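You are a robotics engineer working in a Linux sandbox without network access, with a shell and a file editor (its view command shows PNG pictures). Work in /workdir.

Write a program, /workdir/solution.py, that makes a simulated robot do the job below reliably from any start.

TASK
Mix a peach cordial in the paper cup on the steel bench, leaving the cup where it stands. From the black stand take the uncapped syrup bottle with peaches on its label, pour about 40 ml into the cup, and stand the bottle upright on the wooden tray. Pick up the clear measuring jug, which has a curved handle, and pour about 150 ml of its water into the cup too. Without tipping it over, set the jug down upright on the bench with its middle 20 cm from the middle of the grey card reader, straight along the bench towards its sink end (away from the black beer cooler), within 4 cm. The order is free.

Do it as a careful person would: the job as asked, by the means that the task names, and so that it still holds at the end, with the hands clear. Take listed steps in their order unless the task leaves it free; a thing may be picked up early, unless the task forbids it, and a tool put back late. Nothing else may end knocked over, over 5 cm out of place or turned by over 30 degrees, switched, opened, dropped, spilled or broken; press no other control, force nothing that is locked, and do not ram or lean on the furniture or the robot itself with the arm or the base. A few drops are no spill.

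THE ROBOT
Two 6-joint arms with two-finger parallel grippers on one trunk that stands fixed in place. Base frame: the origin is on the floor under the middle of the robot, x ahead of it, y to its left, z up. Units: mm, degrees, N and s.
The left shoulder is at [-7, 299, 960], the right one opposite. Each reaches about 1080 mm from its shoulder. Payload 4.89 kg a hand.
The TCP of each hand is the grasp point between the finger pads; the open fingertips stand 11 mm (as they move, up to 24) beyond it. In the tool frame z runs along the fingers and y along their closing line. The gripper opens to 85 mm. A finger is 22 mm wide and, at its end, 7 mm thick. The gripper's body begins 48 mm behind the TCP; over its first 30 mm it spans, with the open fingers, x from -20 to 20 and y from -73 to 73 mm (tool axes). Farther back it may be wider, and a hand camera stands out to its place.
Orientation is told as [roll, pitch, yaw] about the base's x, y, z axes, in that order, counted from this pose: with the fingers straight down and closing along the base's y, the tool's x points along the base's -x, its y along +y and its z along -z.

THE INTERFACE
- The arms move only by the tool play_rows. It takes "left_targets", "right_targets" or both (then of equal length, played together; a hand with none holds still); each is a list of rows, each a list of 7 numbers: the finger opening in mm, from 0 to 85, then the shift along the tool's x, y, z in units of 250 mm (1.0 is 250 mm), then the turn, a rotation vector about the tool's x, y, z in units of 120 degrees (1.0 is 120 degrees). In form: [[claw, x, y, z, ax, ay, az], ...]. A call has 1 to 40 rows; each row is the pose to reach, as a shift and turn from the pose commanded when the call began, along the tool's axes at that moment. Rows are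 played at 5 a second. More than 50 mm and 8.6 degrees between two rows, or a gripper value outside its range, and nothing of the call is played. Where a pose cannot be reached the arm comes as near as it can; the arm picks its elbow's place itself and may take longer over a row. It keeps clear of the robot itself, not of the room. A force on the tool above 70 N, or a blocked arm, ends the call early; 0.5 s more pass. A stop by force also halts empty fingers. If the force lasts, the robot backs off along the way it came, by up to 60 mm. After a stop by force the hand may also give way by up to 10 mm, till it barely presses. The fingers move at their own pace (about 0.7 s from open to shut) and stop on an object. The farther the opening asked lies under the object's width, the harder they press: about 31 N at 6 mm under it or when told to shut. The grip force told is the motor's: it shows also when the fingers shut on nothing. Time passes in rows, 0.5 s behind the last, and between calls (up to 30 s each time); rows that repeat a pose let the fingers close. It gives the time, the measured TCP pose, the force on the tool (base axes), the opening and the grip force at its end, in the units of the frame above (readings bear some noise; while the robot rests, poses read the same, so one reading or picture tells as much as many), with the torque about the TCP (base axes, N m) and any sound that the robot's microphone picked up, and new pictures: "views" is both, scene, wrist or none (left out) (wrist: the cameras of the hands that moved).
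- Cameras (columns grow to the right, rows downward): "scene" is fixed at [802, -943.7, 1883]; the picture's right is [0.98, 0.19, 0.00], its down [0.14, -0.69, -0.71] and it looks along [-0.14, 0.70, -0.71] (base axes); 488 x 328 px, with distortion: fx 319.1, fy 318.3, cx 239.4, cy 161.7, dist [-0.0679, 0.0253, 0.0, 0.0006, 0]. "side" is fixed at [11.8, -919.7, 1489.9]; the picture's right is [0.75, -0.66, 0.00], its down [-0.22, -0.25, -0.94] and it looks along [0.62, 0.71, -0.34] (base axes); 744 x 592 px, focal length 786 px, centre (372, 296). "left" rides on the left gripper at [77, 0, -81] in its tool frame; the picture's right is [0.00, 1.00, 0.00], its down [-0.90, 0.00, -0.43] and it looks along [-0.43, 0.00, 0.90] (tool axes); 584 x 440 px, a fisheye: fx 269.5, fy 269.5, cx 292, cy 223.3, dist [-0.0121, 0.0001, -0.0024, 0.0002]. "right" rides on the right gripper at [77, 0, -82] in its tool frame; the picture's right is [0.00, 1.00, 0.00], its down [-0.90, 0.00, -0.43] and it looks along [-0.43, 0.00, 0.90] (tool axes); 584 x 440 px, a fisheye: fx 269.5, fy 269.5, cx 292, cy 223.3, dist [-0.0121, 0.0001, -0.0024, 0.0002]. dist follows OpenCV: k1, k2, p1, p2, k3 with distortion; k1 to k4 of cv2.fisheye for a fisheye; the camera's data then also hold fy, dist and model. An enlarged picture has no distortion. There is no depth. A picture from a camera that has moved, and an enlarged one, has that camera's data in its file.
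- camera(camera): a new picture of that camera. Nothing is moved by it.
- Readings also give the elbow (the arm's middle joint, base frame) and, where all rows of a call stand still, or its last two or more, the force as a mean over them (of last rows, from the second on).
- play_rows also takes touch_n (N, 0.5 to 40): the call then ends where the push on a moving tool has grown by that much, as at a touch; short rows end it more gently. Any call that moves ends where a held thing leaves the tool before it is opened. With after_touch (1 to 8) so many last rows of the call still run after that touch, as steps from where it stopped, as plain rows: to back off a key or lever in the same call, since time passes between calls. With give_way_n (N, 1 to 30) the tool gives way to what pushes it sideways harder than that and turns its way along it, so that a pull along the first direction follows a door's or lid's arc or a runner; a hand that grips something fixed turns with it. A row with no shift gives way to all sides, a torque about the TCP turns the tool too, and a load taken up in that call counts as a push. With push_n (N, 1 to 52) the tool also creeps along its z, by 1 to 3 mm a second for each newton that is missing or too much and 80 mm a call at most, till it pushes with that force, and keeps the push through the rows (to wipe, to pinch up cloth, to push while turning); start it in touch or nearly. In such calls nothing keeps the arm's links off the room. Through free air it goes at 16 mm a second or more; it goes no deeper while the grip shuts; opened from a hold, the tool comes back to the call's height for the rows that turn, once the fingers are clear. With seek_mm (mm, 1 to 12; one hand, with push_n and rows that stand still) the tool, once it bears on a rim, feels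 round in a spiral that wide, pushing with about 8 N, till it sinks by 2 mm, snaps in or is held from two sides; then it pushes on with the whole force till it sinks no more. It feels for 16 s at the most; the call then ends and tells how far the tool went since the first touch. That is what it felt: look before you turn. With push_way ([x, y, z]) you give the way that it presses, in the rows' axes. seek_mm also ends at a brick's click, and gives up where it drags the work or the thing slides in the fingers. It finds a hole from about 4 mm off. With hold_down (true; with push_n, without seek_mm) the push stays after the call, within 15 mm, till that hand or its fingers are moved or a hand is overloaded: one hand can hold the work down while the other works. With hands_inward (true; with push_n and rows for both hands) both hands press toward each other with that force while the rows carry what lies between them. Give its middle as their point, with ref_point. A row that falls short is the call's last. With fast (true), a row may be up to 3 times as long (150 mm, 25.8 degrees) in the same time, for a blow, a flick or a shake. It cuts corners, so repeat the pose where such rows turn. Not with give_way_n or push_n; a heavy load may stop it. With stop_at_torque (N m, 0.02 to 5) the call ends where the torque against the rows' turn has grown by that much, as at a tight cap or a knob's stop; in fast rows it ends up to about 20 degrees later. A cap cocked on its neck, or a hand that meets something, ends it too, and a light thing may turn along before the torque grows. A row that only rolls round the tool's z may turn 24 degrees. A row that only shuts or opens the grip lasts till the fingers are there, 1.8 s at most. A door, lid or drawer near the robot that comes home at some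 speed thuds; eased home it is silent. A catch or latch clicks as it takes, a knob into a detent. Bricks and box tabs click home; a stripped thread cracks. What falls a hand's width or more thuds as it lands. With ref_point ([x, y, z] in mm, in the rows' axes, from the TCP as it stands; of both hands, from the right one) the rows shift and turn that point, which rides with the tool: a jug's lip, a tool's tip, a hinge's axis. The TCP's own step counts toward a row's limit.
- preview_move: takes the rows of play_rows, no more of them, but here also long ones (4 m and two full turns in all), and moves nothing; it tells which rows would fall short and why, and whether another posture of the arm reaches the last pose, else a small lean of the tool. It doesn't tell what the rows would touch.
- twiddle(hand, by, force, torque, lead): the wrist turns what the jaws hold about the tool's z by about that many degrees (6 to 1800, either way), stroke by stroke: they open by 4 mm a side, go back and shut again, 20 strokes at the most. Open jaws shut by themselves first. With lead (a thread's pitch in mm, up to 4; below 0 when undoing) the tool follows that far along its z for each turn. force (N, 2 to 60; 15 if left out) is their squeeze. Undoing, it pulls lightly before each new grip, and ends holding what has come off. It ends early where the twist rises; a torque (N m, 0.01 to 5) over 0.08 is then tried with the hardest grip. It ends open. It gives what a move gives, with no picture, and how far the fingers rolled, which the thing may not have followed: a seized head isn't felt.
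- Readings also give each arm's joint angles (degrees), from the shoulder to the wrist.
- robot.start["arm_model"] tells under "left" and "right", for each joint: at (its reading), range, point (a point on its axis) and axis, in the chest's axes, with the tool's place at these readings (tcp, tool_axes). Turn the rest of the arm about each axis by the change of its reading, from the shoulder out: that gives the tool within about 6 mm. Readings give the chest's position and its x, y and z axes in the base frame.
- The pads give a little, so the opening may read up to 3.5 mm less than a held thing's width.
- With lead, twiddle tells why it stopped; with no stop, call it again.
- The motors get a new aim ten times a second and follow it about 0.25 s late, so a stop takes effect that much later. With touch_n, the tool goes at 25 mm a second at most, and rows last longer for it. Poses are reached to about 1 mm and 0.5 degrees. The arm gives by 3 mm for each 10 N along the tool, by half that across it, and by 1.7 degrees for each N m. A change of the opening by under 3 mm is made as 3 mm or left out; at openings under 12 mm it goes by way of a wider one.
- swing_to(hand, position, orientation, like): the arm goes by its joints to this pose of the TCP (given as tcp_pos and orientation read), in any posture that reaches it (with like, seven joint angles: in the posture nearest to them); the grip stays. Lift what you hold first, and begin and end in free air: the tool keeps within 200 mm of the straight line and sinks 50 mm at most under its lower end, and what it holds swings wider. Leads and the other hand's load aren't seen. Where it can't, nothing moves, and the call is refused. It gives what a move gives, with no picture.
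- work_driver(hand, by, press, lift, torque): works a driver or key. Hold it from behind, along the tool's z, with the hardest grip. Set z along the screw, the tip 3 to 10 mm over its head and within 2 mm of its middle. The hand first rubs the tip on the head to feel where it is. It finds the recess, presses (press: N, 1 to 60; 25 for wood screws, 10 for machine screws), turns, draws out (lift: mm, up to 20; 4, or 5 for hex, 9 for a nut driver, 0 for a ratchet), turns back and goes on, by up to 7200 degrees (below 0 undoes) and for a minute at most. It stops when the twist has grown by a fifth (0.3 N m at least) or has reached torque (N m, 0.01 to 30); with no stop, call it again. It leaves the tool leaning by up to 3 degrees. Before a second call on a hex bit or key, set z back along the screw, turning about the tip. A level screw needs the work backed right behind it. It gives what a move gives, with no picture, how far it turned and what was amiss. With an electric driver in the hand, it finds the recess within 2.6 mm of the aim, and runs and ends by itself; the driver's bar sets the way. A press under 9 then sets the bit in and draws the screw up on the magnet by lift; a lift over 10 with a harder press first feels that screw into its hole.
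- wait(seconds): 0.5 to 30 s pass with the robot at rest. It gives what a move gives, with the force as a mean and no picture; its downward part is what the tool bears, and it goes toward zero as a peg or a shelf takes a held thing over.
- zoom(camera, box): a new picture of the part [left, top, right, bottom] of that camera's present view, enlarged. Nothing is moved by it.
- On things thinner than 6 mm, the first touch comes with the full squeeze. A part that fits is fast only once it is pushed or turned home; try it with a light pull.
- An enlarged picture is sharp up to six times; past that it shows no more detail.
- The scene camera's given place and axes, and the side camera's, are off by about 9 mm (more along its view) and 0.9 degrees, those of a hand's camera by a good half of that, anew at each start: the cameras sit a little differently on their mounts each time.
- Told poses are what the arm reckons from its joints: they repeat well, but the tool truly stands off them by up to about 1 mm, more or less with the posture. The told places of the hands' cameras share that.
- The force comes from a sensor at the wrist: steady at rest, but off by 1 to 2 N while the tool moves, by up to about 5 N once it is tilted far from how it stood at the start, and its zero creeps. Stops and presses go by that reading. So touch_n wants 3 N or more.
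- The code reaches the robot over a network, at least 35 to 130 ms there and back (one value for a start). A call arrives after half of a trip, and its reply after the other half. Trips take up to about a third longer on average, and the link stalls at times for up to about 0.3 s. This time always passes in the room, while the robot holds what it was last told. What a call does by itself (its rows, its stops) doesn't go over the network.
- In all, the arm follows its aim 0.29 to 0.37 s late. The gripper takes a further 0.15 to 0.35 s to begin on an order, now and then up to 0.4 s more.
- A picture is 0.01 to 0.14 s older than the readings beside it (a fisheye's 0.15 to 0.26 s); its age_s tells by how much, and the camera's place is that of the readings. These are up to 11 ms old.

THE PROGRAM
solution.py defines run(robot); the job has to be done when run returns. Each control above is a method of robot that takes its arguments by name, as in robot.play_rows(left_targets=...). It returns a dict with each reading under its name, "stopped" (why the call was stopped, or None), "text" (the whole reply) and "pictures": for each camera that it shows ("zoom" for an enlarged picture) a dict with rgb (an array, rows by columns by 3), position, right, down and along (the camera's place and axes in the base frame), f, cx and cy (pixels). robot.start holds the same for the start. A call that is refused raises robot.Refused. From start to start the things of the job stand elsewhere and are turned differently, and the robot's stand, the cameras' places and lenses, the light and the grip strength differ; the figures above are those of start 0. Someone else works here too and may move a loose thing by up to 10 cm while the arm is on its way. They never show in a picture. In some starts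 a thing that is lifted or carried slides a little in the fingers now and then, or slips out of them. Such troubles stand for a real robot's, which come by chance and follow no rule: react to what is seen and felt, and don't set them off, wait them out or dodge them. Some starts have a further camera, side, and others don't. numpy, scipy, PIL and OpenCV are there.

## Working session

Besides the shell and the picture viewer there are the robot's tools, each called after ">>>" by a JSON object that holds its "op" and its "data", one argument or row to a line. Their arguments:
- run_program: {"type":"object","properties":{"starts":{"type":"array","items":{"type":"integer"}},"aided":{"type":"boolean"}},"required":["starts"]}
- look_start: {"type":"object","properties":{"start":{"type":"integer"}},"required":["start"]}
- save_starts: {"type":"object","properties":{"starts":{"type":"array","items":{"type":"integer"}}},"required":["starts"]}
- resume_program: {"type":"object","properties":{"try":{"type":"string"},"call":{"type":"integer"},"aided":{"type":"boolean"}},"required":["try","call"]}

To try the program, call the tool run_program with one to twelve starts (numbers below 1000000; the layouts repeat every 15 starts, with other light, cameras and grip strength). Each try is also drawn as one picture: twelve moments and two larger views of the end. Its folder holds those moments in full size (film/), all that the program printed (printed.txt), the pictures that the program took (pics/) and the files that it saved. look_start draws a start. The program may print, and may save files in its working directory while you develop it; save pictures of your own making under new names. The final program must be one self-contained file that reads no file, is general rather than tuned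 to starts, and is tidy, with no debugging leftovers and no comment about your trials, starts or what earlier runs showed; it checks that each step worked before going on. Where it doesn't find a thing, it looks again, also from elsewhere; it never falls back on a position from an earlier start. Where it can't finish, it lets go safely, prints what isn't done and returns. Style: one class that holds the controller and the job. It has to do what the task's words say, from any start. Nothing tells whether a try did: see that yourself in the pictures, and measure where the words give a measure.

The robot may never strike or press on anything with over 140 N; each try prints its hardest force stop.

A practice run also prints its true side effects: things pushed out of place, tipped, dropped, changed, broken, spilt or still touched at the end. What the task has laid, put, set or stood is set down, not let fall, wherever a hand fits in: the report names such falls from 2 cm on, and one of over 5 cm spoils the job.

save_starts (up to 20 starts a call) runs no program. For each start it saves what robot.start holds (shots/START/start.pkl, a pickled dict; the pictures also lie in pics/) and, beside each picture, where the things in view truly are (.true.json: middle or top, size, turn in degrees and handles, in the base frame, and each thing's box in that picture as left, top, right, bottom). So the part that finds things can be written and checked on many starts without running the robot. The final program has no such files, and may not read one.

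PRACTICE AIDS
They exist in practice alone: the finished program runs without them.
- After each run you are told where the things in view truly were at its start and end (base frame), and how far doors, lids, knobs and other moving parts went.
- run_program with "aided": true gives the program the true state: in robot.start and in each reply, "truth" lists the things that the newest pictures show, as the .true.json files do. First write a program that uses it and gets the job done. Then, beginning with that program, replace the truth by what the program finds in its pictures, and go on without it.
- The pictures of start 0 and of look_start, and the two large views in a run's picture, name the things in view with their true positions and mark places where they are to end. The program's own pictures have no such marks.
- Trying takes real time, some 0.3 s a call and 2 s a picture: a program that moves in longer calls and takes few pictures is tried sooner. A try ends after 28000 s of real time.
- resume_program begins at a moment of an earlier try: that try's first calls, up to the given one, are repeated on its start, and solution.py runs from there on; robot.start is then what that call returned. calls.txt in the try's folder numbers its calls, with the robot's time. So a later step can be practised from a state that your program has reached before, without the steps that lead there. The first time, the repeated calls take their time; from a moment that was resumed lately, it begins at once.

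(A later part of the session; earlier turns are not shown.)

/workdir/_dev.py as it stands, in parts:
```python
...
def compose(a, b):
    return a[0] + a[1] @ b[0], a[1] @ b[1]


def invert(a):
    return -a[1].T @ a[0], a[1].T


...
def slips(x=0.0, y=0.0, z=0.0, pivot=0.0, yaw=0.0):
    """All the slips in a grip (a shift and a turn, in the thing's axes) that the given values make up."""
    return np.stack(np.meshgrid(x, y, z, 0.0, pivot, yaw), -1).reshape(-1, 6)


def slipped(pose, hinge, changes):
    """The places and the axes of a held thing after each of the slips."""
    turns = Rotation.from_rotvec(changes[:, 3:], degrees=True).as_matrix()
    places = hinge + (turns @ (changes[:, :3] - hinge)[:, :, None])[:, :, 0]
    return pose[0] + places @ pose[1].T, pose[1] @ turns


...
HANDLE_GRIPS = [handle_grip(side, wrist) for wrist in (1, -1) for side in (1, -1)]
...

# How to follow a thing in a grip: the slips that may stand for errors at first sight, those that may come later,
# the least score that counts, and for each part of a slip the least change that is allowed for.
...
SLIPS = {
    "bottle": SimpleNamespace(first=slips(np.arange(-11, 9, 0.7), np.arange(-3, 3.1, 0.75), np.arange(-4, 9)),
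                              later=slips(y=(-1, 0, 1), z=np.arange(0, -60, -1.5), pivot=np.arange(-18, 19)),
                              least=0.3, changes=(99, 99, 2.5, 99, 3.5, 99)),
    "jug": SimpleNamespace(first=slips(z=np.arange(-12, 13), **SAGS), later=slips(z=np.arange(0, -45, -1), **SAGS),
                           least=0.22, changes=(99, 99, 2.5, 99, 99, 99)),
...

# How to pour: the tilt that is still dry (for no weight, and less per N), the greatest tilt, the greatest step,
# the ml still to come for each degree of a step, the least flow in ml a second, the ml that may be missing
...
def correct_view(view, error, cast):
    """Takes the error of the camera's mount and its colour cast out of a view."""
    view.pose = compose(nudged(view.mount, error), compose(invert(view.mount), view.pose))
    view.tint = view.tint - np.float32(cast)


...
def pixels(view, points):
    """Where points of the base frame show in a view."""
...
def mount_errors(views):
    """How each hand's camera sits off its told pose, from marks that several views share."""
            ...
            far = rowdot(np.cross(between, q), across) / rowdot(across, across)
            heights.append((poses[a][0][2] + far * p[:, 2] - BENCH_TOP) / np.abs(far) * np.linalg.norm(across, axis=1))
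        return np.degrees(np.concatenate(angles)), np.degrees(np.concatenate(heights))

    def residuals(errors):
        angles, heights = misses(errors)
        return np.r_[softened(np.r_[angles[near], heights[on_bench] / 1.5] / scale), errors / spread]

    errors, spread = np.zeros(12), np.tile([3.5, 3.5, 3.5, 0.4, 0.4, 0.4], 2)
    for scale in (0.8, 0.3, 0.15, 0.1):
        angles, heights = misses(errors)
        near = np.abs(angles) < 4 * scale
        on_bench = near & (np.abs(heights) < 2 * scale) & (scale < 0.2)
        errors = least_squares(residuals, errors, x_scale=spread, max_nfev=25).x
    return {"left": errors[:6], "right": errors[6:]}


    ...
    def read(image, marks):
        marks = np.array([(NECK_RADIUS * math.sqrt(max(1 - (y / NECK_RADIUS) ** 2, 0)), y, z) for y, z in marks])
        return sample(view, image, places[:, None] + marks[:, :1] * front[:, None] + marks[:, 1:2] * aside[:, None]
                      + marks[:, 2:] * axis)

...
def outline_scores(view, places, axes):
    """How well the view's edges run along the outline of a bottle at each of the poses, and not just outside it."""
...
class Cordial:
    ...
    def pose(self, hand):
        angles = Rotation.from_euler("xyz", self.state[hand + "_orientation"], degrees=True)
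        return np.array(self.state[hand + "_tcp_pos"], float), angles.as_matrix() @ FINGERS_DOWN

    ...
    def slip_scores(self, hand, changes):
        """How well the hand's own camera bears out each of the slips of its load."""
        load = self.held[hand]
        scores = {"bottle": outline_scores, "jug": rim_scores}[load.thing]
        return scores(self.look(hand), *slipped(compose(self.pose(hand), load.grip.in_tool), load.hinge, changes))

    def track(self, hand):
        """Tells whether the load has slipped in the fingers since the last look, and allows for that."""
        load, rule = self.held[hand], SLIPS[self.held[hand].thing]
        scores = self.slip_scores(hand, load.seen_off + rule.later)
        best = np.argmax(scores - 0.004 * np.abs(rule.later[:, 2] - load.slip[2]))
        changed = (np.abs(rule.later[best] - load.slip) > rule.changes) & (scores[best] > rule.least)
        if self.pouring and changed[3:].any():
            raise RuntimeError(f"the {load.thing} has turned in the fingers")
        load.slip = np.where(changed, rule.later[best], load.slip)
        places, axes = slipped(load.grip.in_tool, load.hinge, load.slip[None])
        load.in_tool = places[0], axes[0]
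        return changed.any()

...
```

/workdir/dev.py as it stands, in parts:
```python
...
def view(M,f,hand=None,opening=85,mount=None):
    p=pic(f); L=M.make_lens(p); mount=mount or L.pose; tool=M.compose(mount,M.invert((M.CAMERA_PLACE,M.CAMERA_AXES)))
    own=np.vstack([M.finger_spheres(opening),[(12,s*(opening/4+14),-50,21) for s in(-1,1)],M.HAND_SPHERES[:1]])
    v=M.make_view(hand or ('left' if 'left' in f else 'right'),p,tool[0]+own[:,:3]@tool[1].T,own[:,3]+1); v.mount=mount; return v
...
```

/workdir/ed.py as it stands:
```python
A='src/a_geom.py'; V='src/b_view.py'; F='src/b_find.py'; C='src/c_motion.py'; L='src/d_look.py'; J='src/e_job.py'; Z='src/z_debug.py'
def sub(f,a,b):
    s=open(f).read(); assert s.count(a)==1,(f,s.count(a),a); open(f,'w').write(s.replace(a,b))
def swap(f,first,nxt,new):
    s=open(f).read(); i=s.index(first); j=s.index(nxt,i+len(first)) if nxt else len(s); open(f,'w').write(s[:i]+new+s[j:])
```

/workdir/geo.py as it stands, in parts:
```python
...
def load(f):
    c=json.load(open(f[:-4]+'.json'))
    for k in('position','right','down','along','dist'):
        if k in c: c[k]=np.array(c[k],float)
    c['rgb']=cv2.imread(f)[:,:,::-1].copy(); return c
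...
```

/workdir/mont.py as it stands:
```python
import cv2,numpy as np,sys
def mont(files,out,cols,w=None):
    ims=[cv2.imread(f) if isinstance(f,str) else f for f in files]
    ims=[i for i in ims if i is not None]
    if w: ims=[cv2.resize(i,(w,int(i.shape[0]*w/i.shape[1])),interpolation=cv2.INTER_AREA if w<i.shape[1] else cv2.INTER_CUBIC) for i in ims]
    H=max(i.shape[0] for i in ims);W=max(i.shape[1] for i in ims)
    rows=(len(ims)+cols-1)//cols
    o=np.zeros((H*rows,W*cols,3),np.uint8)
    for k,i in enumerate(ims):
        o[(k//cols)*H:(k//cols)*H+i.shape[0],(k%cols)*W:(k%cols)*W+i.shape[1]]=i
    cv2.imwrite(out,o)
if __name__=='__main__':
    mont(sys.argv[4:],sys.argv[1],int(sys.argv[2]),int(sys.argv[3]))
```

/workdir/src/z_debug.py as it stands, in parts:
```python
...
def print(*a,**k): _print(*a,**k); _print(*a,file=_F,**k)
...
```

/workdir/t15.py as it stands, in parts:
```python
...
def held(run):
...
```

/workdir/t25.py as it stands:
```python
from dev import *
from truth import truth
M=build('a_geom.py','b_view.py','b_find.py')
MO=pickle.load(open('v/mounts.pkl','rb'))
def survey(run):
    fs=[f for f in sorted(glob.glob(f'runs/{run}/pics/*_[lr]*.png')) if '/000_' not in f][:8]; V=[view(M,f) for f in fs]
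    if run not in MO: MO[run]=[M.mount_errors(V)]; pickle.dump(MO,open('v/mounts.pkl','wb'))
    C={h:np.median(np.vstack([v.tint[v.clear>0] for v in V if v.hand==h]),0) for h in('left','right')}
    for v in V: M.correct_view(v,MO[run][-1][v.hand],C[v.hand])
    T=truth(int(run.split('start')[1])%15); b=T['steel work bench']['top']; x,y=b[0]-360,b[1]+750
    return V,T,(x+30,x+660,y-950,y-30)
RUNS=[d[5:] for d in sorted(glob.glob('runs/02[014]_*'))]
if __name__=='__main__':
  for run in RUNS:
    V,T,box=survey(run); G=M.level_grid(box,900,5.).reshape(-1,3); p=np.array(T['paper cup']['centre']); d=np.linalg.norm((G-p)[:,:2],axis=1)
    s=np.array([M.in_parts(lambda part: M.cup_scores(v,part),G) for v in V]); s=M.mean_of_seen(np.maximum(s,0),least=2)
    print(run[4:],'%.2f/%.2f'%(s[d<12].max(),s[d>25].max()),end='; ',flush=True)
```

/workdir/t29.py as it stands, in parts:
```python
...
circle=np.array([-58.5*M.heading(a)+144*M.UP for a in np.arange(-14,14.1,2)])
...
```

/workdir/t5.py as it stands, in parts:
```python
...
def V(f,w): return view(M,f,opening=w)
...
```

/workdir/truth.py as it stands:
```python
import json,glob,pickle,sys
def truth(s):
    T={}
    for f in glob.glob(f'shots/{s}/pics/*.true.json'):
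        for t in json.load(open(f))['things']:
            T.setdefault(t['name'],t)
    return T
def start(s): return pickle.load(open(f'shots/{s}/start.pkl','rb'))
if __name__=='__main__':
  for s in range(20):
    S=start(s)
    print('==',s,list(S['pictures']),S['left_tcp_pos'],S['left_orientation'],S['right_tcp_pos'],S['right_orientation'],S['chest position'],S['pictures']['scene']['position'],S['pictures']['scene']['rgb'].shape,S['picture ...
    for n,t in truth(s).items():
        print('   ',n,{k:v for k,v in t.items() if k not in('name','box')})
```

```bash
cd /workdir && cat t15.py | head -30; cat > t33.py <<'E'
from t25 import *
from mont import mont
run='025_start108'; V,T,box=survey(run); C=np.median(np.vstack([(v.tint)[v.clear>0] for v in V if v.hand=='right']),0)
g=M.BODY_GRIP; R=M.SLIPS['bottle']; ims=[]; off=None
for k in (100,103,113,125,169,187,194,199,213,216,220):
    f=f'runs/{run}/pics/{k}_right.png'; v=view(M,f,opening=76.4); tool=M.compose(v.pose,M.invert((M.CAMERA_PLACE,M.CAMERA_AXES))); M.correct_view(v,MO[run][-1]['right'],0)
    P=M.compose(tool,g.in_tool); sc=lambda ch:M.outline_scores(v,*M.slipped(P,g.hinge,ch))
    if off is None: S=sc(R.first); off=R.first[S.argmax()]*[1,1,1,0,0,0]; print('off',off,S.max())
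    S=sc(off+R.later); b=S.argmax(); print(k,R.later[b],'%.2f'%S[b],np.array([S[R.later[:,4]==p].max() for p in range(-18,19,3)])*100)
    im=v.rgb[...,::-1].copy(); im=cv2.resize(im,None,fx=2,fy=2)
    for ch,col in ((off,(0,255,0)),(off+R.later[b],(0,0,255))):
        pl,ax=M.slipped(P,g.hinge,ch[None]); z=np.arange(110.,272,3); r=np.interp(z,*M.BOTTLE_PROFILE); eye=(v.pose[0]-pl[0])@ax[0]
        a=np.arccos(np.clip((r-np.gradient(r,z)*(z-eye[2]))/np.hypot(*eye[:2]),-1,1))
        for w in np.arctan2(eye[1],eye[0])+np.array([a,-a]):
            for u in M.pixels(v,pl[0]+np.stack([r*np.cos(w),r*np.sin(w),z],-1)@ax[0].T): cv2.circle(im,(int(u[0]*2),int(u[1]*2)),1,col,-1)
    ims.append(im[:,284:884])
mont([ims[i] for i in (0,1,2,3,6,8,9,10)],'v/m.png',4,450)
E
OMP_NUM_THREADS=1 python t33.py
```

```text
import sys; A=sys.argv[1:]; sys.argv=['x']
from t5 import *
import time,re
MO=pickle.load(open('v/mounts.pkl','rb'))
def CV(run,f,w):
    v=V(f,w); M.correct_view(v,MO[run][0][v.hand],[0,0]); return v
def held(run):
    calls=[l.split() for l in open(f'runs/{run}/calls.txt') if l[0].isdigit()]
    cams=[c for c in calls if c[3]=='camera']; files=[f for f in sorted(glob.glob(f'runs/{run}/pics/*_[lr]*.png')) if '/000_' not in f]
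    lg=f'runs/{run}/log.txt'; txt=open(lg if os.path.exists(lg) else f'runs/{run}/printed.txt').read()
    rel=[float(t) for t in re.findall(r'\[(\d+)\] release',txt)]
    for q in seqs(run):
        t0=float(q['items'][0][0]); t1=min([t for t in rel if t>t0]+[1e9]); it=[]
        for c,f in zip(cams,files):
            if t0<=float(c[1])<t1 and f[-8:]==q['hand']:
                L=M.make_lens(pic(f)); it.append((c[1],f,M.compose(L.pose,M.invert((M.CAMERA_PLACE,M.CAMERA_AXES)))))
        q['items']=it; yield q
if __name__=='__main__':
  for run in A or sorted(MO):
    for q in held(run):
        if q['name']=='jug': continue
        w=31 if 'left' in q['hand'] else 75; o=[]; t0=time.time(); g=q['g']; at=M.invert(g.in_tool)[0]
        for i,(t,f,tool) in enumerate(q['items']):
            v=CV(run,f,w); P=M.compose(tool,g.in_tool)
            if i==0:
                X,S=M.bottle_slip(v,P,at,np.arange(-9,9.1,.6),np.arange(-3,3.1,.6),np.arange(-7,5),[0]); x0=x=X[S.argmax()]; o.append('%.0f,%.0f,%.0f(%.0f)'%(*x[:3],S.max()*100)); continue
            X,S=M.bottle_slip(v,P,at,x0[:1],x0[1]+np.array([-1,0,1]),x0[2]+np.arange(0,60,1.5),np.arange(-18,18.1,1)); x=X[S.argmax()]
            o.append(('T' if P[1][2,2]<.9 else '')+'%.0f,%.0f(%.0f)'%(x[2]-x0[2],x[3],S.max()*100))
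        print(run[2]+run[9:],w,*o,flush=True)
  print((time.time()-t0)/len(o))
off [-4.7 -0.8  3.   0.   0.   0. ] 0.5959558864798035
100 [0. 0. 0. 0. 0. 0.] 0.60 [32.5 24.3 23.2 28.5 33.9 33.2 59.6 23.5 34.7 24.7 24.4 24.  20.2]
103 [0. 0. 0. 0. 0. 0.] 0.51 [38.3 27.1 26.  31.1 26.7 30.3 50.7 17.1 28.1 26.1 20.8 16.6 14.2]
113 [  0.    1.  -28.5   0.  -18.    0. ] 0.49 [49.4 33.3 23.9 26.9 23.4 33.4 48.  19.7 29.1 25.3 24.3 23.5 16.4]
125 [0. 0. 0. 0. 0. 0.] 0.64 [25.1 30.1 23.4 28.8 32.8 40.8 64.2 27.1 10.4  9.4 11.6  9.7 12.2]
169 [0. 0. 0. 0. 1. 0.] 0.65 [35.4 30.1 30.4 25.6 34.4 34.2 60.6 39.6 19.2 25.  29.6 30.  24.6]
187 [  0.  -1. -36.   0. -18.   0.] 0.44 [44.5 26.  21.  25.  25.7 30.9 41.5 30.5 22.3 24.6 22.3 17.3 17.7]
194 [0. 0. 0. 0. 1. 0.] 0.70 [35.4 24.3 27.8 29.5 31.9 44.5 69.  23.9 19.3 14.5 13.1 16.8  6.9]
199 [ 0.   0.  -1.5  0.   0.   0. ] 0.76 [34.8 29.1 29.4 34.3 41.6 48.3 76.1 24.6 16.3 14.4  9.6 10.2  9. ]
213 [ 0.   0.  -1.5  0.   0.   0. ] 0.64 [36.5 23.6 18.5 25.9 35.3 39.8 64.2 32.8  9.4  9.2  9.5 10.6  7.3]
216 [ 0.  0. -3.  0. -1.  0.] 0.66 [44.3 28.5 31.2 30.6 35.  51.1 63.1 25.2 12.  14.  11.6  9.3  7.5]
220 [0. 0. 0. 0. 1. 0.] 0.71 [34.2 23.4 22.8 26.1 32.4 42.7 65.3 26.2 13.  11.2 21.   7.7  8.2]
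```

View /workdir/v/m.png

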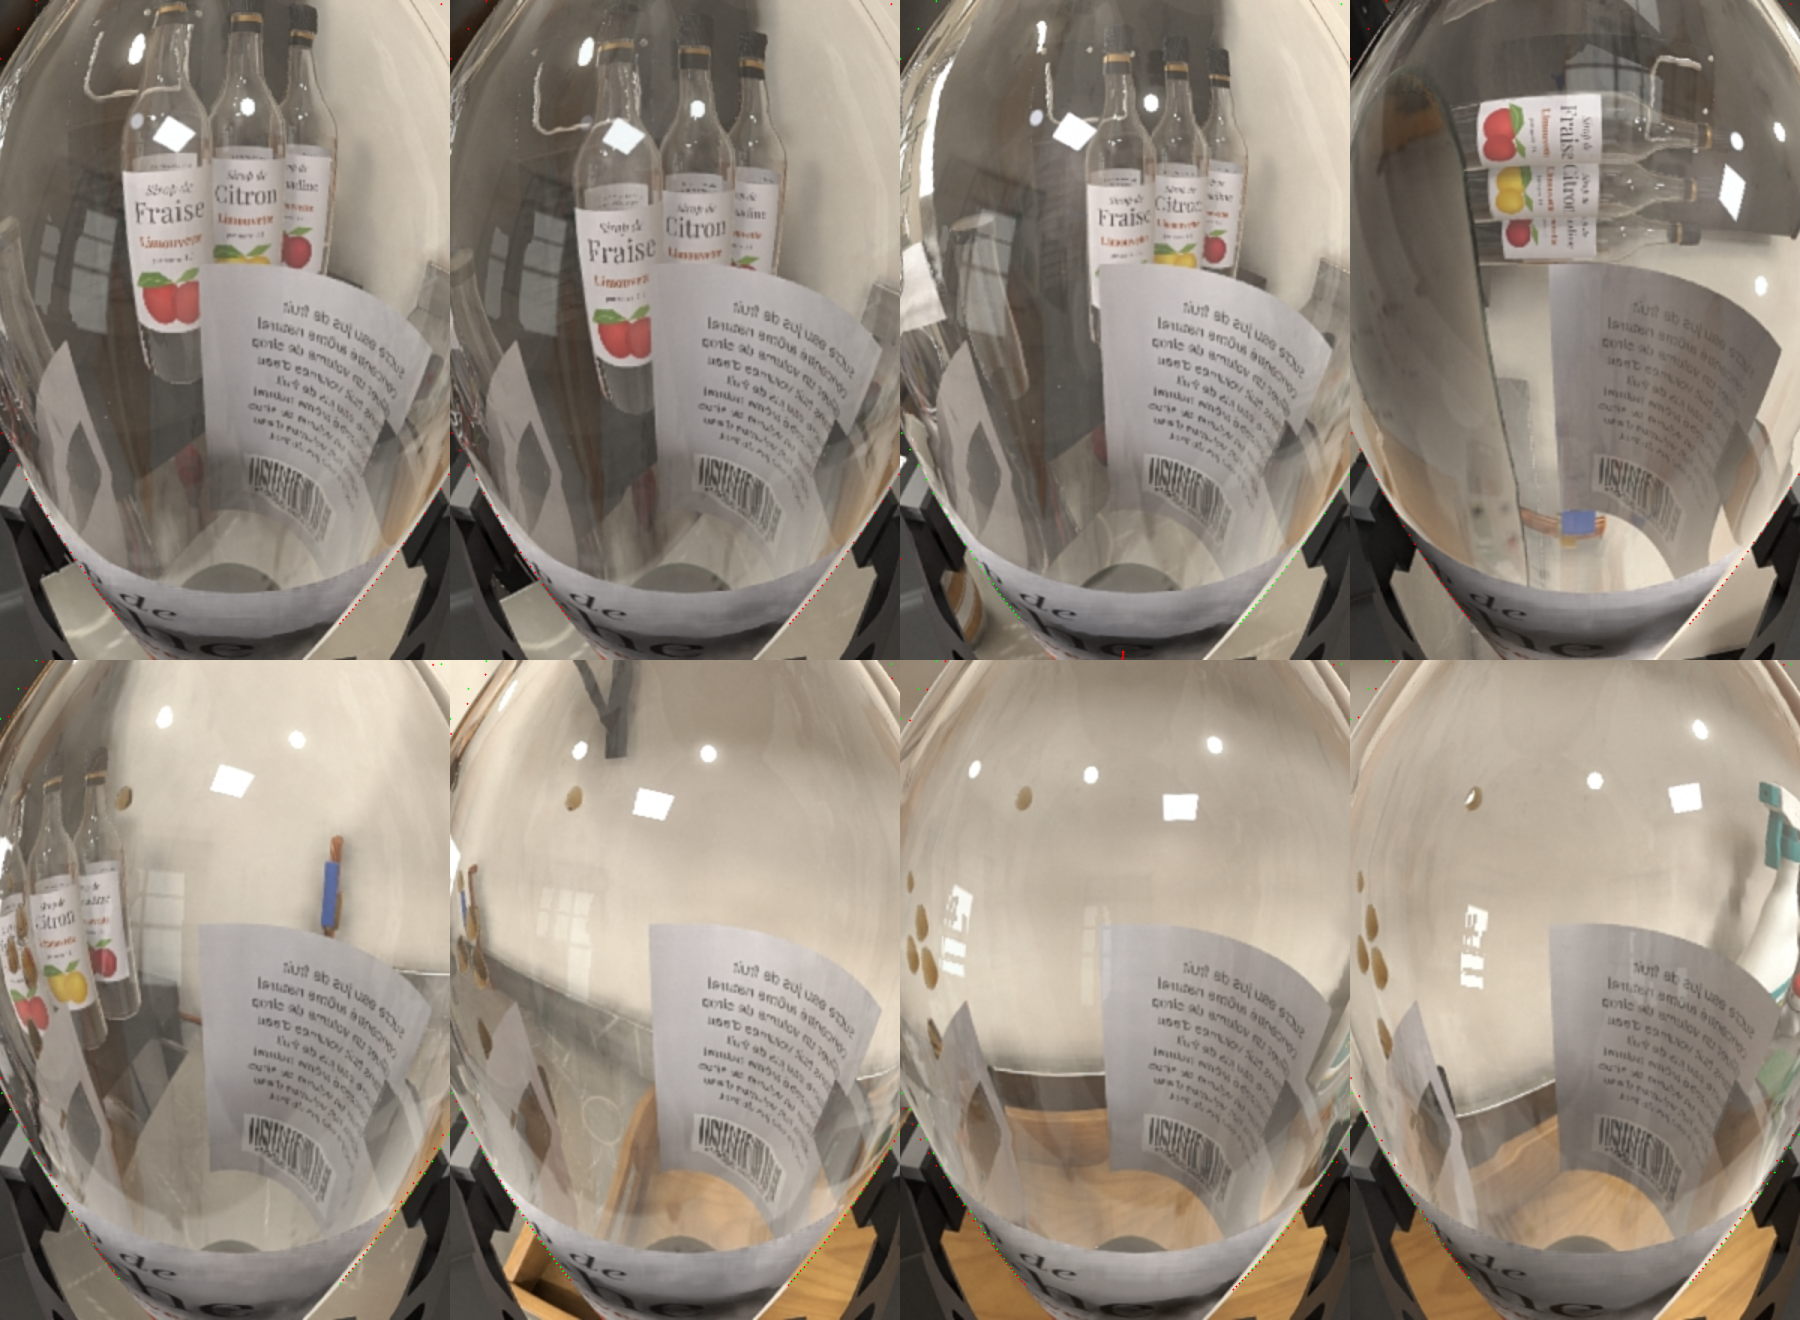

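```bash
cd /workdir && cat > t34.py <<'E'
from t25 import *
run='025_start108'; V,T,box=survey(run)
g=M.BODY_GRIP; R=M.SLIPS['bottle']; xs=np.unique(R.first[:,0]); print(xs)
for k in (100,103,113,125,169,187,194,199,213,216,220):
    f=f'runs/{run}/pics/{k}_right.png'; v=view(M,f,opening=76.4); tool=M.compose(v.pose,M.invert((M.CAMERA_PLACE,M.CAMERA_AXES))); M.correct_view(v,MO[run][-1]['right'],0)
    P=M.compose(tool,g.in_tool); S=M.outline_scores(v,*M.slipped(P,g.hinge,R.first))
    print(k,R.first[S.argmax()][:3],*[round(100*S[R.first[:,0]==x].max()) for x in xs])
print(MO[run])
E
OMP_NUM_THREADS=1 python t34.py; grep -h "SLID bottle" runs/02[45]_*/log.txt | grep -v " 0\. *\]" ; grep -h "IN HAND bottle" runs/02[0-5]_*/{log,printed}.txt 2>/dev/null | awk '{for(i=1;i<=NF;i++) if($i=="tilt") { d=$(i+1)-$(i+3); if (d>2||d<-2) print $0 }}'
```

```text
[-11.  -10.3  -9.6  -8.9  -8.2  -7.5  -6.8  -6.1  -5.4  -4.7  -4.   -3.3  -2.6  -1.9  -1.2  -0.5   0.2   0.9   1.6   2.3   3.    3.7   4.4   5.1   5.8   6.5   7.2   7.9   8.6]
100 [-4.7 -0.8  3. ] 33 40 40 47 49 57 42 49 57 60 53 45 52 45 36 37 30 26 30 28 25 23 21 21 20 19 20 19 15
103 [-5.4 -0.8  2. ] 37 39 47 50 47 52 44 42 52 51 46 46 44 45 39 37 29 27 30 30 28 29 25 28 21 21 19 18 17
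113 [-5.4 -0.8  1. ] 22 27 27 31 35 41 41 42 50 48 47 40 36 37 42 40 32 33 27 26 29 30 26 28 27 21 23 20 26
125 [-4.7 -0.8  3. ] 33 44 39 36 43 47 46 53 60 64 56 54 49 48 46 48 46 43 38 36 27 22 30 31 35 25 23 24 15
169 [-4.  -0.8  3. ] 28 30 34 37 38 41 44 51 64 61 65 63 56 51 47 41 36 36 32 34 30 26 23 22 18 19 23 22 22
187 [-5.4 -0.8  1. ] 26 33 29 31 36 41 37 37 47 44 44 41 38 38 37 40 32 30 28 30 31 26 27 30 27 26 23 20 17
194 [-4.7 -0.8  1. ] 44 39 51 47 51 52 58 54 68 70 65 63 51 47 41 37 33 33 27 27 22 19 18 20 17 16 19 17 13
199 [-5.4 -0.8  1. ] 30 39 48 54 50 50 62 62 77 76 69 57 52 47 43 40 43 42 35 32 31 27 22 27 25 24 21 18 13
213 [-4.7 -0.8  2. ] 33 37 39 39 42 46 49 55 64 64 63 63 55 47 44 42 34 36 28 31 27 25 20 20 18 17 15 15 15
216 [-5.4 -0.8  1. ] 34 42 49 53 52 56 58 65 70 63 60 56 53 46 42 42 41 39 37 27 30 30 28 22 19 22 21 15 15
220 [-4.7 -0.8  2. ] 27 35 39 44 45 43 43 49 65 75 67 66 51 57 49 39 34 34 33 28 24 26 31 33 30 21 17 24 25
[{'left': array([-5.2,  3.7, -4.7,  0.1,  0.1, -0.2]), 'right': array([-1.2,  3.4, 19.5,  0.5, -0. ,  0.1])}]
[258] SLID bottle [-12.  -8.]
[170] SLID bottle [0. 5.]
 81.4:0(34)[188] SLID bottle [-3.  5.]
[294] SLID bottle [0. 9.]
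[257] IN HAND bottle [-8.   0.5 -5.4] tilt 7 told 0 z 38 w 73.3
[295] IN HAND bottle [-10.1  -0.2  -0.9] tilt 9 told 0 z 40 w 76.4
```

```bash
cd /workdir && grep -l "SLID bottle \[-12.  -8" runs/02[45]_*/log.txt; OMP_NUM_THREADS=1 timeout 560 python - <<'E'
from t25 import *
for d in sorted(glob.glob('runs/025_*')): survey(d[5:])
E=np.array([MO[r][-1][h] for r in MO for h in('left','right')]); np.set_printoptions(precision=2); print(len(E),E.mean(0),E.std(0),np.abs(E).max(0)); print(np.sort(E[:,2]))
E
```

```text
runs/024_start16/log.txt
88 [ 0.85  0.59  0.99  0.08 -0.07 -0.04] [3.1  3.   7.1  0.28 0.31 0.29] [ 8.09  7.98 19.47  0.66  0.9   0.76]
[-13.97 -12.63 -10.55 -10.37 -10.18 -10.06  -9.95  -9.56  -9.03  -7.77  -7.6   -7.55  -7.53  -7.16  -6.43  -6.37  -5.89  -5.57  -5.54  -5.11  -4.74  -4.72  -4.39  -4.01  -4.    -3.93  -3.08  -2.94
  -2.77  -2.42  -2.07  -1.98  -1.36  -1.05  -0.97  -0.65   0.06   0.13   0.26   0.41   0.69   0.77   0.83   1.22   1.81   1.95   2.04   2.32   2.46   2.79   3.02   3.16   3.23   3.29   3.34   3.43
   3.47   3.5    4.19   4.46   4.72   4.74   4.77   4.77   5.13   5.24   5.48   5.57   5.91   6.11   6.14   6.28   6.71   6.78   6.84   7.97   8.06   8.98  10.28  10.7   12.05  13.12  13.45  14.4
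  14.6   14.65  15.18  19.47]
```

```bash
cd /workdir && python - <<'E'
from ed import *
sub(V,'np.tile([3.5, 3.5, 3.5, 0.4, 0.4, 0.4], 2)','np.tile([3.5, 3.5, 8.0, 0.35, 0.35, 0.35], 2)')
E
cat > t35.py <<'E'
from t25 import *
R=[]
for run in RUNS[int(sys.argv[1])::2]+[d[5:] for d in sorted(glob.glob('runs/025_*'))][int(sys.argv[1])::2]:
    fs=[f for f in sorted(glob.glob(f'runs/{run}/pics/*_[lr]*.png')) if '/000_' not in f][:8]
    e=M.mount_errors([view(M,f) for f in fs]); R.append((run,e))
pickle.dump(R,open(f'v/mo{sys.argv[1]}.pkl','wb'))
E
(OMP_NUM_THREADS=1 timeout 560 python t35.py 0 & sleep 4; OMP_NUM_THREADS=1 timeout 560 python t35.py 1; wait); python - <<'E'
import pickle,numpy as np
np.set_printoptions(precision=2,suppress=True)
MO=pickle.load(open('v/mounts.pkl','rb')); D=[]
for k in '01':
    for run,e in pickle.load(open(f'v/mo{k}.pkl','rb')):
        D+=[e[h]-MO[run][-1][h] for h in e]; MO[run].append(e)
D=np.array(D); print(D.std(0),np.abs(D).max(0)); pickle.dump(MO,open('v/mounts.pkl','wb'))
E
cat v/d3.txt | grep -B3 -A3 "Not done" | cut -c1-250 | uniq
```

```text
[0.03 0.04 0.08 0.   0.   0.  ] [0.16 0.16 0.41 0.02 0.01 0.02]
stand jug by reader: there is no room to take the jug
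Not done: add water, stand jug by reader
    648 rows 390 s carry17z30 | put bottle [815. 160.] 20 room 72 | carry11z30 | way 130,-90 | carry41z120 | put bottle [ 960. -475.] -0 room 46
== 5
Done: 50 ml of syrup and 159 ml of water.
```

```bash
cd /workdir && python - <<'E'
from ed import *
swap(A,'# How to follow a thing in a grip','# How to pour','''# How to follow a thing in a grip: the slips that may stand for errors at first sight, those that may mend that sight,
# those that may come later, and the least score that counts. Then, for each part of a slip, the score that a change
# of one mm or degree has to gain, and the least change that is allowed for.
SAGS = {"pivot": np.arange(-6, 2), "yaw": np.arange(-6, 6.1, 1.5)}
SLIPS = {
    "bottle": SimpleNamespace(first=slips(np.arange(-11, 9, 0.7), np.arange(-3, 3.1, 0.75), np.arange(-4, 9)),
                              mends=slips(np.arange(-7, 7.1, 0.7), (-1.5, -0.75, 0, 0.75, 1.5), (-2, -1, 0, 1, 2)),
                              later=slips(y=(-1, 0, 1), z=np.arange(0, -60, -1.5), pivot=np.arange(-18, 19)), least=0.3,
                              doubts=(0.01, 0, 0.004, 0, 0.012, 0), changes=(99, 99, 2.5, 99, 3.5, 99)),
    "jug": SimpleNamespace(first=slips(z=np.arange(-12, 13), **SAGS), mends=slips(),
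                           later=slips(z=np.arange(0, -45, -1), **SAGS), least=0.22,
                           doubts=(0, 0, 0.004, 0, 0, 0), changes=(99, 99, 2.5, 99, 99, 99)),
}

''')
swap(J,'''        scores = self.slip_scores(hand, load.seen_off + rule.later)''','''        places, axes = slipped(load.grip''','''        guesses = np.vstack([load.slip + rule.mends, rule.later])
        scores = self.slip_scores(hand, load.seen_off + guesses)
        best = np.argmax(scores - np.abs(guesses - load.slip) @ rule.doubts)
        changed = (np.abs(guesses[best] - load.slip) > rule.changes) & (scores[best] > rule.least)
        if self.pouring and changed[3:].any():
            raise RuntimeError(f"the {load.thing} has turned in the fingers")
        load.seen_off[:2] += guesses[best, :2]
        load.slip = np.where(changed, guesses[best], load.slip)
''')
E
cat > t20.py <<'E'
from t15 import *
def CV(run,f,w):
    v=V(f,w); M.correct_view(v,MO[run][-1][v.hand],[0,0]); return v
def sc(name,v,tool,g,ch): return {'bottle':M.outline_scores,'jug':M.rim_scores}[name](v,*M.slipped(M.compose(tool,g.in_tool),g.hinge,ch))
for run in sorted(r for r in MO if r[:3] in A[1:])[int(A[0])::2]:
    try: Q=list(held(run))
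    except AssertionError: continue
    for q in Q:
        name=q['name']; R=M.SLIPS[name]; w=10 if name=='jug' else 31 if 'left' in q['hand'] else 75
        if name=='jug': continue
        t,f,tool=q['items'][0]; v=CV(run,f,w); g=q['g'] or max(M.HANDLE_GRIPS[:2],key=lambda g:sc(name,v,tool,g,R.first).max())
        S=sc(name,v,tool,g,R.first); off0=R.first[S.argmax()]*[1,1,1,0,0,0]; VV=[CV(run,f,w) for t,f,tool in q['items'][1:]]; out=[]
        for dx in (0,-3):
          slip=np.zeros(6); o=[]; lo=S.max(); off=off0+[dx,0,0,0,0,0]
          for v,(t,f,tool) in zip(VV,q['items'][1:]):
            G=np.vstack([slip+R.mends,R.later]); S=sc(name,v,tool,g,off+G); b=np.argmax(S-np.abs(G-slip)@R.doubts); lo=min(lo,S[b])
            ch=(np.abs(G[b]-slip)>R.changes)&(S[b]>R.least); slip=np.where(ch,G[b],slip); off[:2]+=G[b,:2]
            if ch.any(): o.append('%s:%.0f,%.0f'%(t.split('.')[0],slip[2],slip[4]))
          out.append((o,lo,off[0]))
        if any(o or lo<.35 for o,lo,_ in out) or abs(out[0][2]-out[1][2])>1.5: print(run[2]+run[9:],w,'off %.0f'%off0[0],*[' '.join(['| x %.0f min %.0f'%(x,lo*100)]+o) for o,lo,x in out],flush=True)
E
(OMP_NUM_THREADS=1 timeout 570 python t20.py 0 024 025 > v/a.txt 2>&1 & sleep 4; OMP_NUM_THREADS=1 timeout 565 python t20.py 1 024 025 > v/b.txt 2>&1; wait); cat v/a.txt v/b.txt; grep -H "IN HAND bottle" runs/02[45]_*/log.txt | awk '{z=$0; sub(/.*\[ */,"",z); split(z,a,/[] ]+/); if (a[3]<-3.5) print substr($1,6,12),$0}' | cut -c1-14,35-120
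```

```text
416 31 off -5 | x -7 min 56 97:-3,0 | x -6 min 55 97:-3,0
416 75 off -5 | x -7 min 57 211:-6,0 258:-10,-5 | x -8 min 57 211:-6,0 258:-10,-5
416 75 off -5 | x -7 min 57 211:-6,0 258:-10,-5 | x -8 min 57 211:-6,0 258:-10,-5
416 75 off -11 | x -11 min 17 | x -15 min 16
422 31 off -4 | x -6 min 39 85:-3,0 | x -6 min 40 85:-3,0
422 75 off -10 | x -19 min 11 | x -24 min 14
424 75 off -4 | x -5 min 60 340:-3,0 | x -4 min 66 340:-3,0
424 75 off 1 | x -16 min 7 | x 1 min 21 527:-8,-16
424 75 off -3 | x -7 min 11 558:-24,0 | x -9 min 12
426 75 off -5 | x -13 min 14 | x -3 min 14
426 75 off -10 | x -12 min 18 | x -13 min 23 471:-26,-8
430 75 off -7 | x -8 min 10 | x -16 min 14
430 75 off -10 | x -12 min 13 | x -13 min 14
434 75 off -2 | x -5 min 52 253:-3,0 | x -3 min 58 269:-3,0
434 75 off -3 | x -1 min 7 | x -15 min 12
434 75 off -9 | x -21 min 16 | x -13 min 12
5102 75 off -2 | x -3 min 54 259:-6,0 267:-10,0 | x -3 min 53 259:-6,0 267:-10,0
5102 75 off 1 | x -3 min 52 259:-3,0 267:-9,0 | x -3 min 52 259:-3,0 267:-9,0
5102 75 off -8 | x -8 min 14 | x -10 min 14
5102 75 off -11 | x -11 min 9 | x -14 min 11
5104 31 off -4 | x -5 min 44 90:-18,0 | x -7 min 44 90:-18,0
5104 75 off -2 | x -1 min 50 304:-3,0 | x -2 min 50 313:-4,0
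5104 75 off -1 | x -1 min 66 304:-3,0 | x -2 min 68 313:-4,0
5104 75 off -2 | x -3 min 67 313:-4,0 | x -1 min 68 313:-4,0
5104 75 off -11 | x -9 min 16 451:-15,-6 491:-44,-6 500:-32,-10 | x -15 min 23 506:-30,4
5104 75 off -2 | x -3 min 12 491:-20,-10 500:-28,-16 506:-38,-16 512:-32,-16 | x -10 min 11 491:-18,-4 506:-54,-4 512:-32,-9
5106 31 off -9 | x -10 min 57 102:-4,0 | x -10 min 57 102:-4,0
5106 75 off -3 | x -6 min 56 195:-4,0 | x -5 min 54 195:-4,0
5106 75 off 4 | x 6 min 11 | x -1 min 8
5106 75 off 7 | x 6 min 11 | x 1 min 8
5108 75 off -5 | x -5 min 49 245:-3,0 | x -4 min 50
5108 75 off 4 | x 7 min 7 | x 1 min 10
5108 75 off -10 | x -10 min 11 | x -8 min 13
5110 75 off -4 | x -7 min 59 263:-6,0 | x -7 min 59 263:-6,0
5110 75 off -1 | x -7 min 59 263:-6,0 | x -7 min 59 233:-3,0 263:-6,0
5110 75 off -3 | x -7 min 59 263:-4,0 | x -7 min 59 263:-4,0
5110 75 off 7 | x 4 min 11 | x 5 min 11
5110 75 off 4 | x 8 min 10 | x -4 min 9 464:-10,-8
419 31 off -3 | x -5 min 46 | x -5 min 43 97:-4,0 105:-2,0
419 75 off -6 | x -10 min 15 569:-30,0 577:-10,-10 585:-20,-17 | x -5 min 4
419 75 off -9 | x -10 min 6 569:-28,0 | x -14 min 16 569:-28,0 585:-18,-14
423 31 off -3 | x -3 min 70 119:-24,0 | x -6 min 68 119:-24,0
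423 31 off -3 | x -3 min 62 159:-28,0 | x -6 min 59 159:-28,0
423 31 off -3 | x -3 min 41 199:-20,0 | x -3 min 41 199:-20,0
423 75 off -1 | x -3 min 56 276:-4,0 | x -2 min 62 276:-6,0
423 75 off 1 | x -3 min 17 | x 2 min 17
423 75 off -11 | x -10 min 25 563:-8,-17 | x -13 min 24 563:-9,-16
425 75 off 3 | x 3 min 15 | x -4 min 13
425 75 off -10 | x -10 min 14 | x -10 min 16
428 31 off -3 | x -6 min 48 102:-6,0 118:-9,0 | x -6 min 48 102:-6,0 118:-9,0
428 75 off 2 | x 3 min 13 | x 3 min 18
428 75 off -10 | x -5 min 21 645:-6,-14 | x -14 min 20 660:-9,-10
432 75 off -10 | x -14 min 14 | x -18 min 14
432 75 off -7 | x -13 min 14 | x -13 min 18
435 75 off -1 | x -2 min 55 261:-3,0 | x -2 min 62 261:-3,0
435 75 off -3 | x -2 min 67 261:-3,0 | x -2 min 67 261:-3,0
435 75 off -5 | x -7 min 13 | x -7 min 14
435 75 off -5 | x -5 min 18 | x -8 min 14
5101 75 off 2 | x 1 min 62 180:-3,0 251:-8,0 | x -4 min 59 180:0,4 251:-8,4
5101 75 off 2 | x 0 min 62 251:-4,0 | x 1 min 62 251:-4,0
5101 75 off -11 | x -22 min 13 | x -19 min 17 432:-12,-7 484:-32,-16
5101 75 off -11 | x -16 min 13 500:-8,-11 | x -11 min 15 507:-10,-12
5103 75 off -3 | x -5 min 52 329:-3,0 | x -5 min 52 329:-3,0
5103 75 off -4 | x -5 min 52 329:-3,0 | x -5 min 53 329:-3,0
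5103 75 off -9 | x -0 min 25 592:-4,-10 | x -12 min 17
5103 75 off -9 | x -10 min 15 | x -11 min 17
5105 75 off -4 | x -2 min 65 | x -6 min 61 232:0,4
5105 75 off -10 | x -12 min 13 | x -13 min 13
5105 75 off -11 | x -12 min 9 | x -12 min 12
5107 75 off -10 | x -14 min 11 | x -15 min 12 485:-9,-13
5107 75 off -11 | x -14 min 15 | x -12 min 14
5107 75 off -10 | x -14 min 15 | x -11 min 13
5109 75 off -8 | x -10 min 11 | x -9 min 10
5109 75 off -4 | x -10 min 12 527:-6,-13 550:-40,-13 | x -12 min 11
5111 75 off -3 | x -3 min 53 184:-3,0 | x -3 min 54 184:-3,0
5111 75 off 9 | x 9 min 7 471:-58,0 | x -3 min 11
024_start16/ rtxt: 89.8:43(90)[210] IN HAND bottle [-5.8  0.8 -7.2] tilt 2 told 0 z 30 w 73.3
024_start16/ rtxt:[257] IN HAND bottle [-8.   0.5 -5.4] tilt 7 told 0 z 38 w 73.3
024_start22/ rtxt:[85] IN HAND bottle [-1.1  0.7 -3.8] tilt 0 told 0 z 30 w 30.8
024_start23/ rtxt:[118] IN HAND bottle [ -0.1   0.9 -25.5] tilt 0 told 0 z 29 w 28.3
024_start23/ rtxt:[158] IN HAND bottle [  0.5  -0.4 -30.8] tilt 0 told 0 z 31 w 28.3
024_start23/ rtxt:[198] IN HAND bottle [  2.7   1.1 -20.8] tilt 0 told 0 z 30 w 29.3
024_start23/ rtxt:[275] IN HAND bottle [ 0.8  0.3 -5.7] tilt 1 told 0 z 30 w 73.2
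024_start28/ rtxt:[101] IN HAND bottle [-0.6  0.8 -4. ] tilt 1 told 0 z 29 w 30.7
025_start101 r.txt:[250] IN HAND bottle [ 3.4 -0.6 -3.6] tilt 0 told 0 z 52 w 73.3
025_start102 r.txt:[191] IN HAND bottle [ 0.6 -1.3 -5. ] tilt 81 told 81 z 100 w 73.2
025_start102 r.txt:[257] IN HAND bottle [-0.1  0.3 -6.2] tilt 1 told 0 z 109 w 73.2
025_start102 r.txt:[266] IN HAND bottle [-0.1  0.2 -6.6] tilt 2 told 0 z 84 w 73.2
025_start104 r.txt:[88] IN HAND bottle [ -0.5   2.4 -17.1] tilt 1 told 1 z 29 w 29.2
025_start106 r.txt:[101] IN HAND bottle [-7.1  0.7 -3.7] tilt 1 told 0 z 30 w 30.0
025_start106 r.txt:[191] IN HAND bottle [-5.1 -0.3 -4.7] tilt 81 told 81 z 98 w 73.2
025_start110 r.txt:[262] IN HAND bottle [-4.8  0.  -5.5] tilt 2 told 0 z 90 w 73.2
```

```bash
cd /workdir && python - <<'E'
from ed import *
sub(A,'doubts=(0.01, 0, 0.004, 0, 0.012, 0)','doubts=(0.012, 0, 0.016, 0, 0.04, 0)')
sub(A,'doubts=(0, 0, 0.004, 0, 0, 0)','doubts=(0, 0, 0.016, 0, 0, 0)')
swap(J,'''        best = np.argmax(scores - np.abs(guesses''','''        if self.pouring and changed''','''        best = np.argmax(scores - np.sqrt(np.abs(guesses - load.slip)) @ rule.doubts)
        if scores[best] < rule.least:
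            return False
        changed = np.abs(guesses[best] - load.slip) > rule.changes
''')
s=open('t20.py').read()
s=s.replace('np.abs(G-slip)@R.doubts','np.sqrt(np.abs(G-slip))@R.doubts').replace("off0=R.first[S.argmax()]*[1,1,1,0,0,0];","off0=R.first[S.argmax()]*[1,1,1,0,0,0]\n        if S.max()<0.42: continue\n        0;").replace('for dx in (0,-3)','for dx in (0,-3,3)').replace('slip=np.zeros(6); o=[]; lo=S.max()','slip=np.zeros(6); o=[]; lo=1')
s=s.replace("if any(o or lo<.35 for o,lo,_ in out) or abs(out[0][2]-out[1][2])>1.5:","if any(o or lo<.35 for o,lo,_ in out):")
open('t20.py','w').write(s)
E
(OMP_NUM_THREADS=1 timeout 570 python t20.py 0 024 025 > v/a.txt 2>&1 & sleep 4; OMP_NUM_THREADS=1 timeout 565 python t20.py 1 024 025 > v/b.txt 2>&1; wait); cat v/a.txt v/b.txt
```

```text
416 31 off -5 | x -7 min 56 97:-3,0 | x -6 min 55 97:-3,0 | x -7 min 55 97:-3,0
416 75 off -5 | x -7 min 57 211:-6,0 258:-10,-5 | x -8 min 57 211:-6,0 258:-10,-5 | x -7 min 57 211:-6,0 258:-10,-5
416 75 off -5 | x -8 min 57 211:-6,0 258:-10,-5 | x -8 min 57 211:-6,0 258:-10,-5 | x -5 min 50 211:-8,-6
422 31 off -4 | x -6 min 40 85:-3,0 | x -6 min 40 85:-3,0 | x -6 min 40 117:-6,0
424 75 off -4 | x -5 min 66 340:-3,0 | x -6 min 64 340:-3,0 | x -6 min 66 340:-3,0
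434 75 off -2 | x -3 min 59 269:-3,0 | x -3 min 58 | x -3 min 59
5102 75 off -2 | x -3 min 54 259:-4,0 267:-10,0 | x -3 min 53 259:-6,0 267:-10,0 | x -3 min 54 259:-4,0 267:-10,0
5102 75 off 1 | x -3 min 52 259:-3,0 267:-9,0 | x -4 min 52 259:-3,0 267:-8,0 | x -3 min 51 259:-3,0 267:-9,0
5104 31 off -4 | x -5 min 44 90:-18,0 | x -5 min 44 90:-18,0 | x -5 min 45 90:-18,0
5104 75 off -2 | x -1 min 50 304:-3,0 | x -1 min 50 304:-3,0 | x -1 min 50 304:-3,0
5104 75 off -1 | x -1 min 67 304:-3,0 | x -1 min 68 304:-3,0 | x -1 min 67 304:-3,0
5104 75 off -2 | x -3 min 67 313:-4,0 | x -2 min 68 313:-4,0 | x -2 min 67 313:-4,0
5106 31 off -9 | x -10 min 56 102:-4,0 | x -10 min 56 102:-4,0 | x -10 min 56 102:-4,0
5106 75 off -3 | x -5 min 56 195:-4,0 | x -4 min 54 195:-4,0 | x -4 min 56 195:-4,0
5108 75 off -5 | x -5 min 49 | x -4 min 50 | x -4 min 44 260:-3,0
5110 75 off -4 | x -7 min 59 263:-6,0 | x -7 min 59 263:-6,0 | x -7 min 58 263:-4,0
5110 75 off -1 | x -7 min 59 263:-6,0 | x -6 min 59 256:-3,0 271:-6,0 | x -7 min 58 263:-8,0
5110 75 off -3 | x -7 min 59 263:-4,0 | x -6 min 59 263:-4,0 | x -7 min 58 263:-4,0
423 31 off -3 | x -3 min 72 119:-24,0 | x -6 min 68 119:-24,0 | x -0 min 74 119:-24,0
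423 31 off -3 | x -3 min 62 159:-28,0 | x -6 min 55 159:-30,0 | x -0 min 64 159:-30,0
423 31 off -3 | x -5 min 39 199:-20,0 | x -6 min 40 199:-21,0 | x -5 min 39 199:-20,0
423 75 off -1 | x -2 min 56 276:-4,0 | x -2 min 60 276:-6,0 | x -2 min 49 276:-4,0
428 31 off -3 | x -5 min 48 102:-6,0 127:-9,0 | x -6 min 48 102:-6,0 127:-9,0 | x -6 min 48 102:-6,0 127:-9,0
5101 75 off 2 | x 1 min 62 180:-3,0 251:-8,0 | x 1 min 63 180:-6,0 184:-3,0 251:-8,0 | x 0 min 63 180:-3,0 251:-8,0
5101 75 off 2 | x 0 min 61 251:-4,0 | x 1 min 62 251:-4,0 | x 0 min 61 251:-4,0
5103 75 off -3 | x -5 min 52 329:-3,0 | x -5 min 52 329:-3,0 | x -5 min 52 329:-3,0
5103 75 off -4 | x -5 min 52 329:-3,0 | x -5 min 52 329:-3,0 | x -5 min 52 329:-3,0
5111 75 off -3 | x -3 min 53 184:-3,0 | x -3 min 54 184:-3,0 | x -4 min 53 184:-3,0
```

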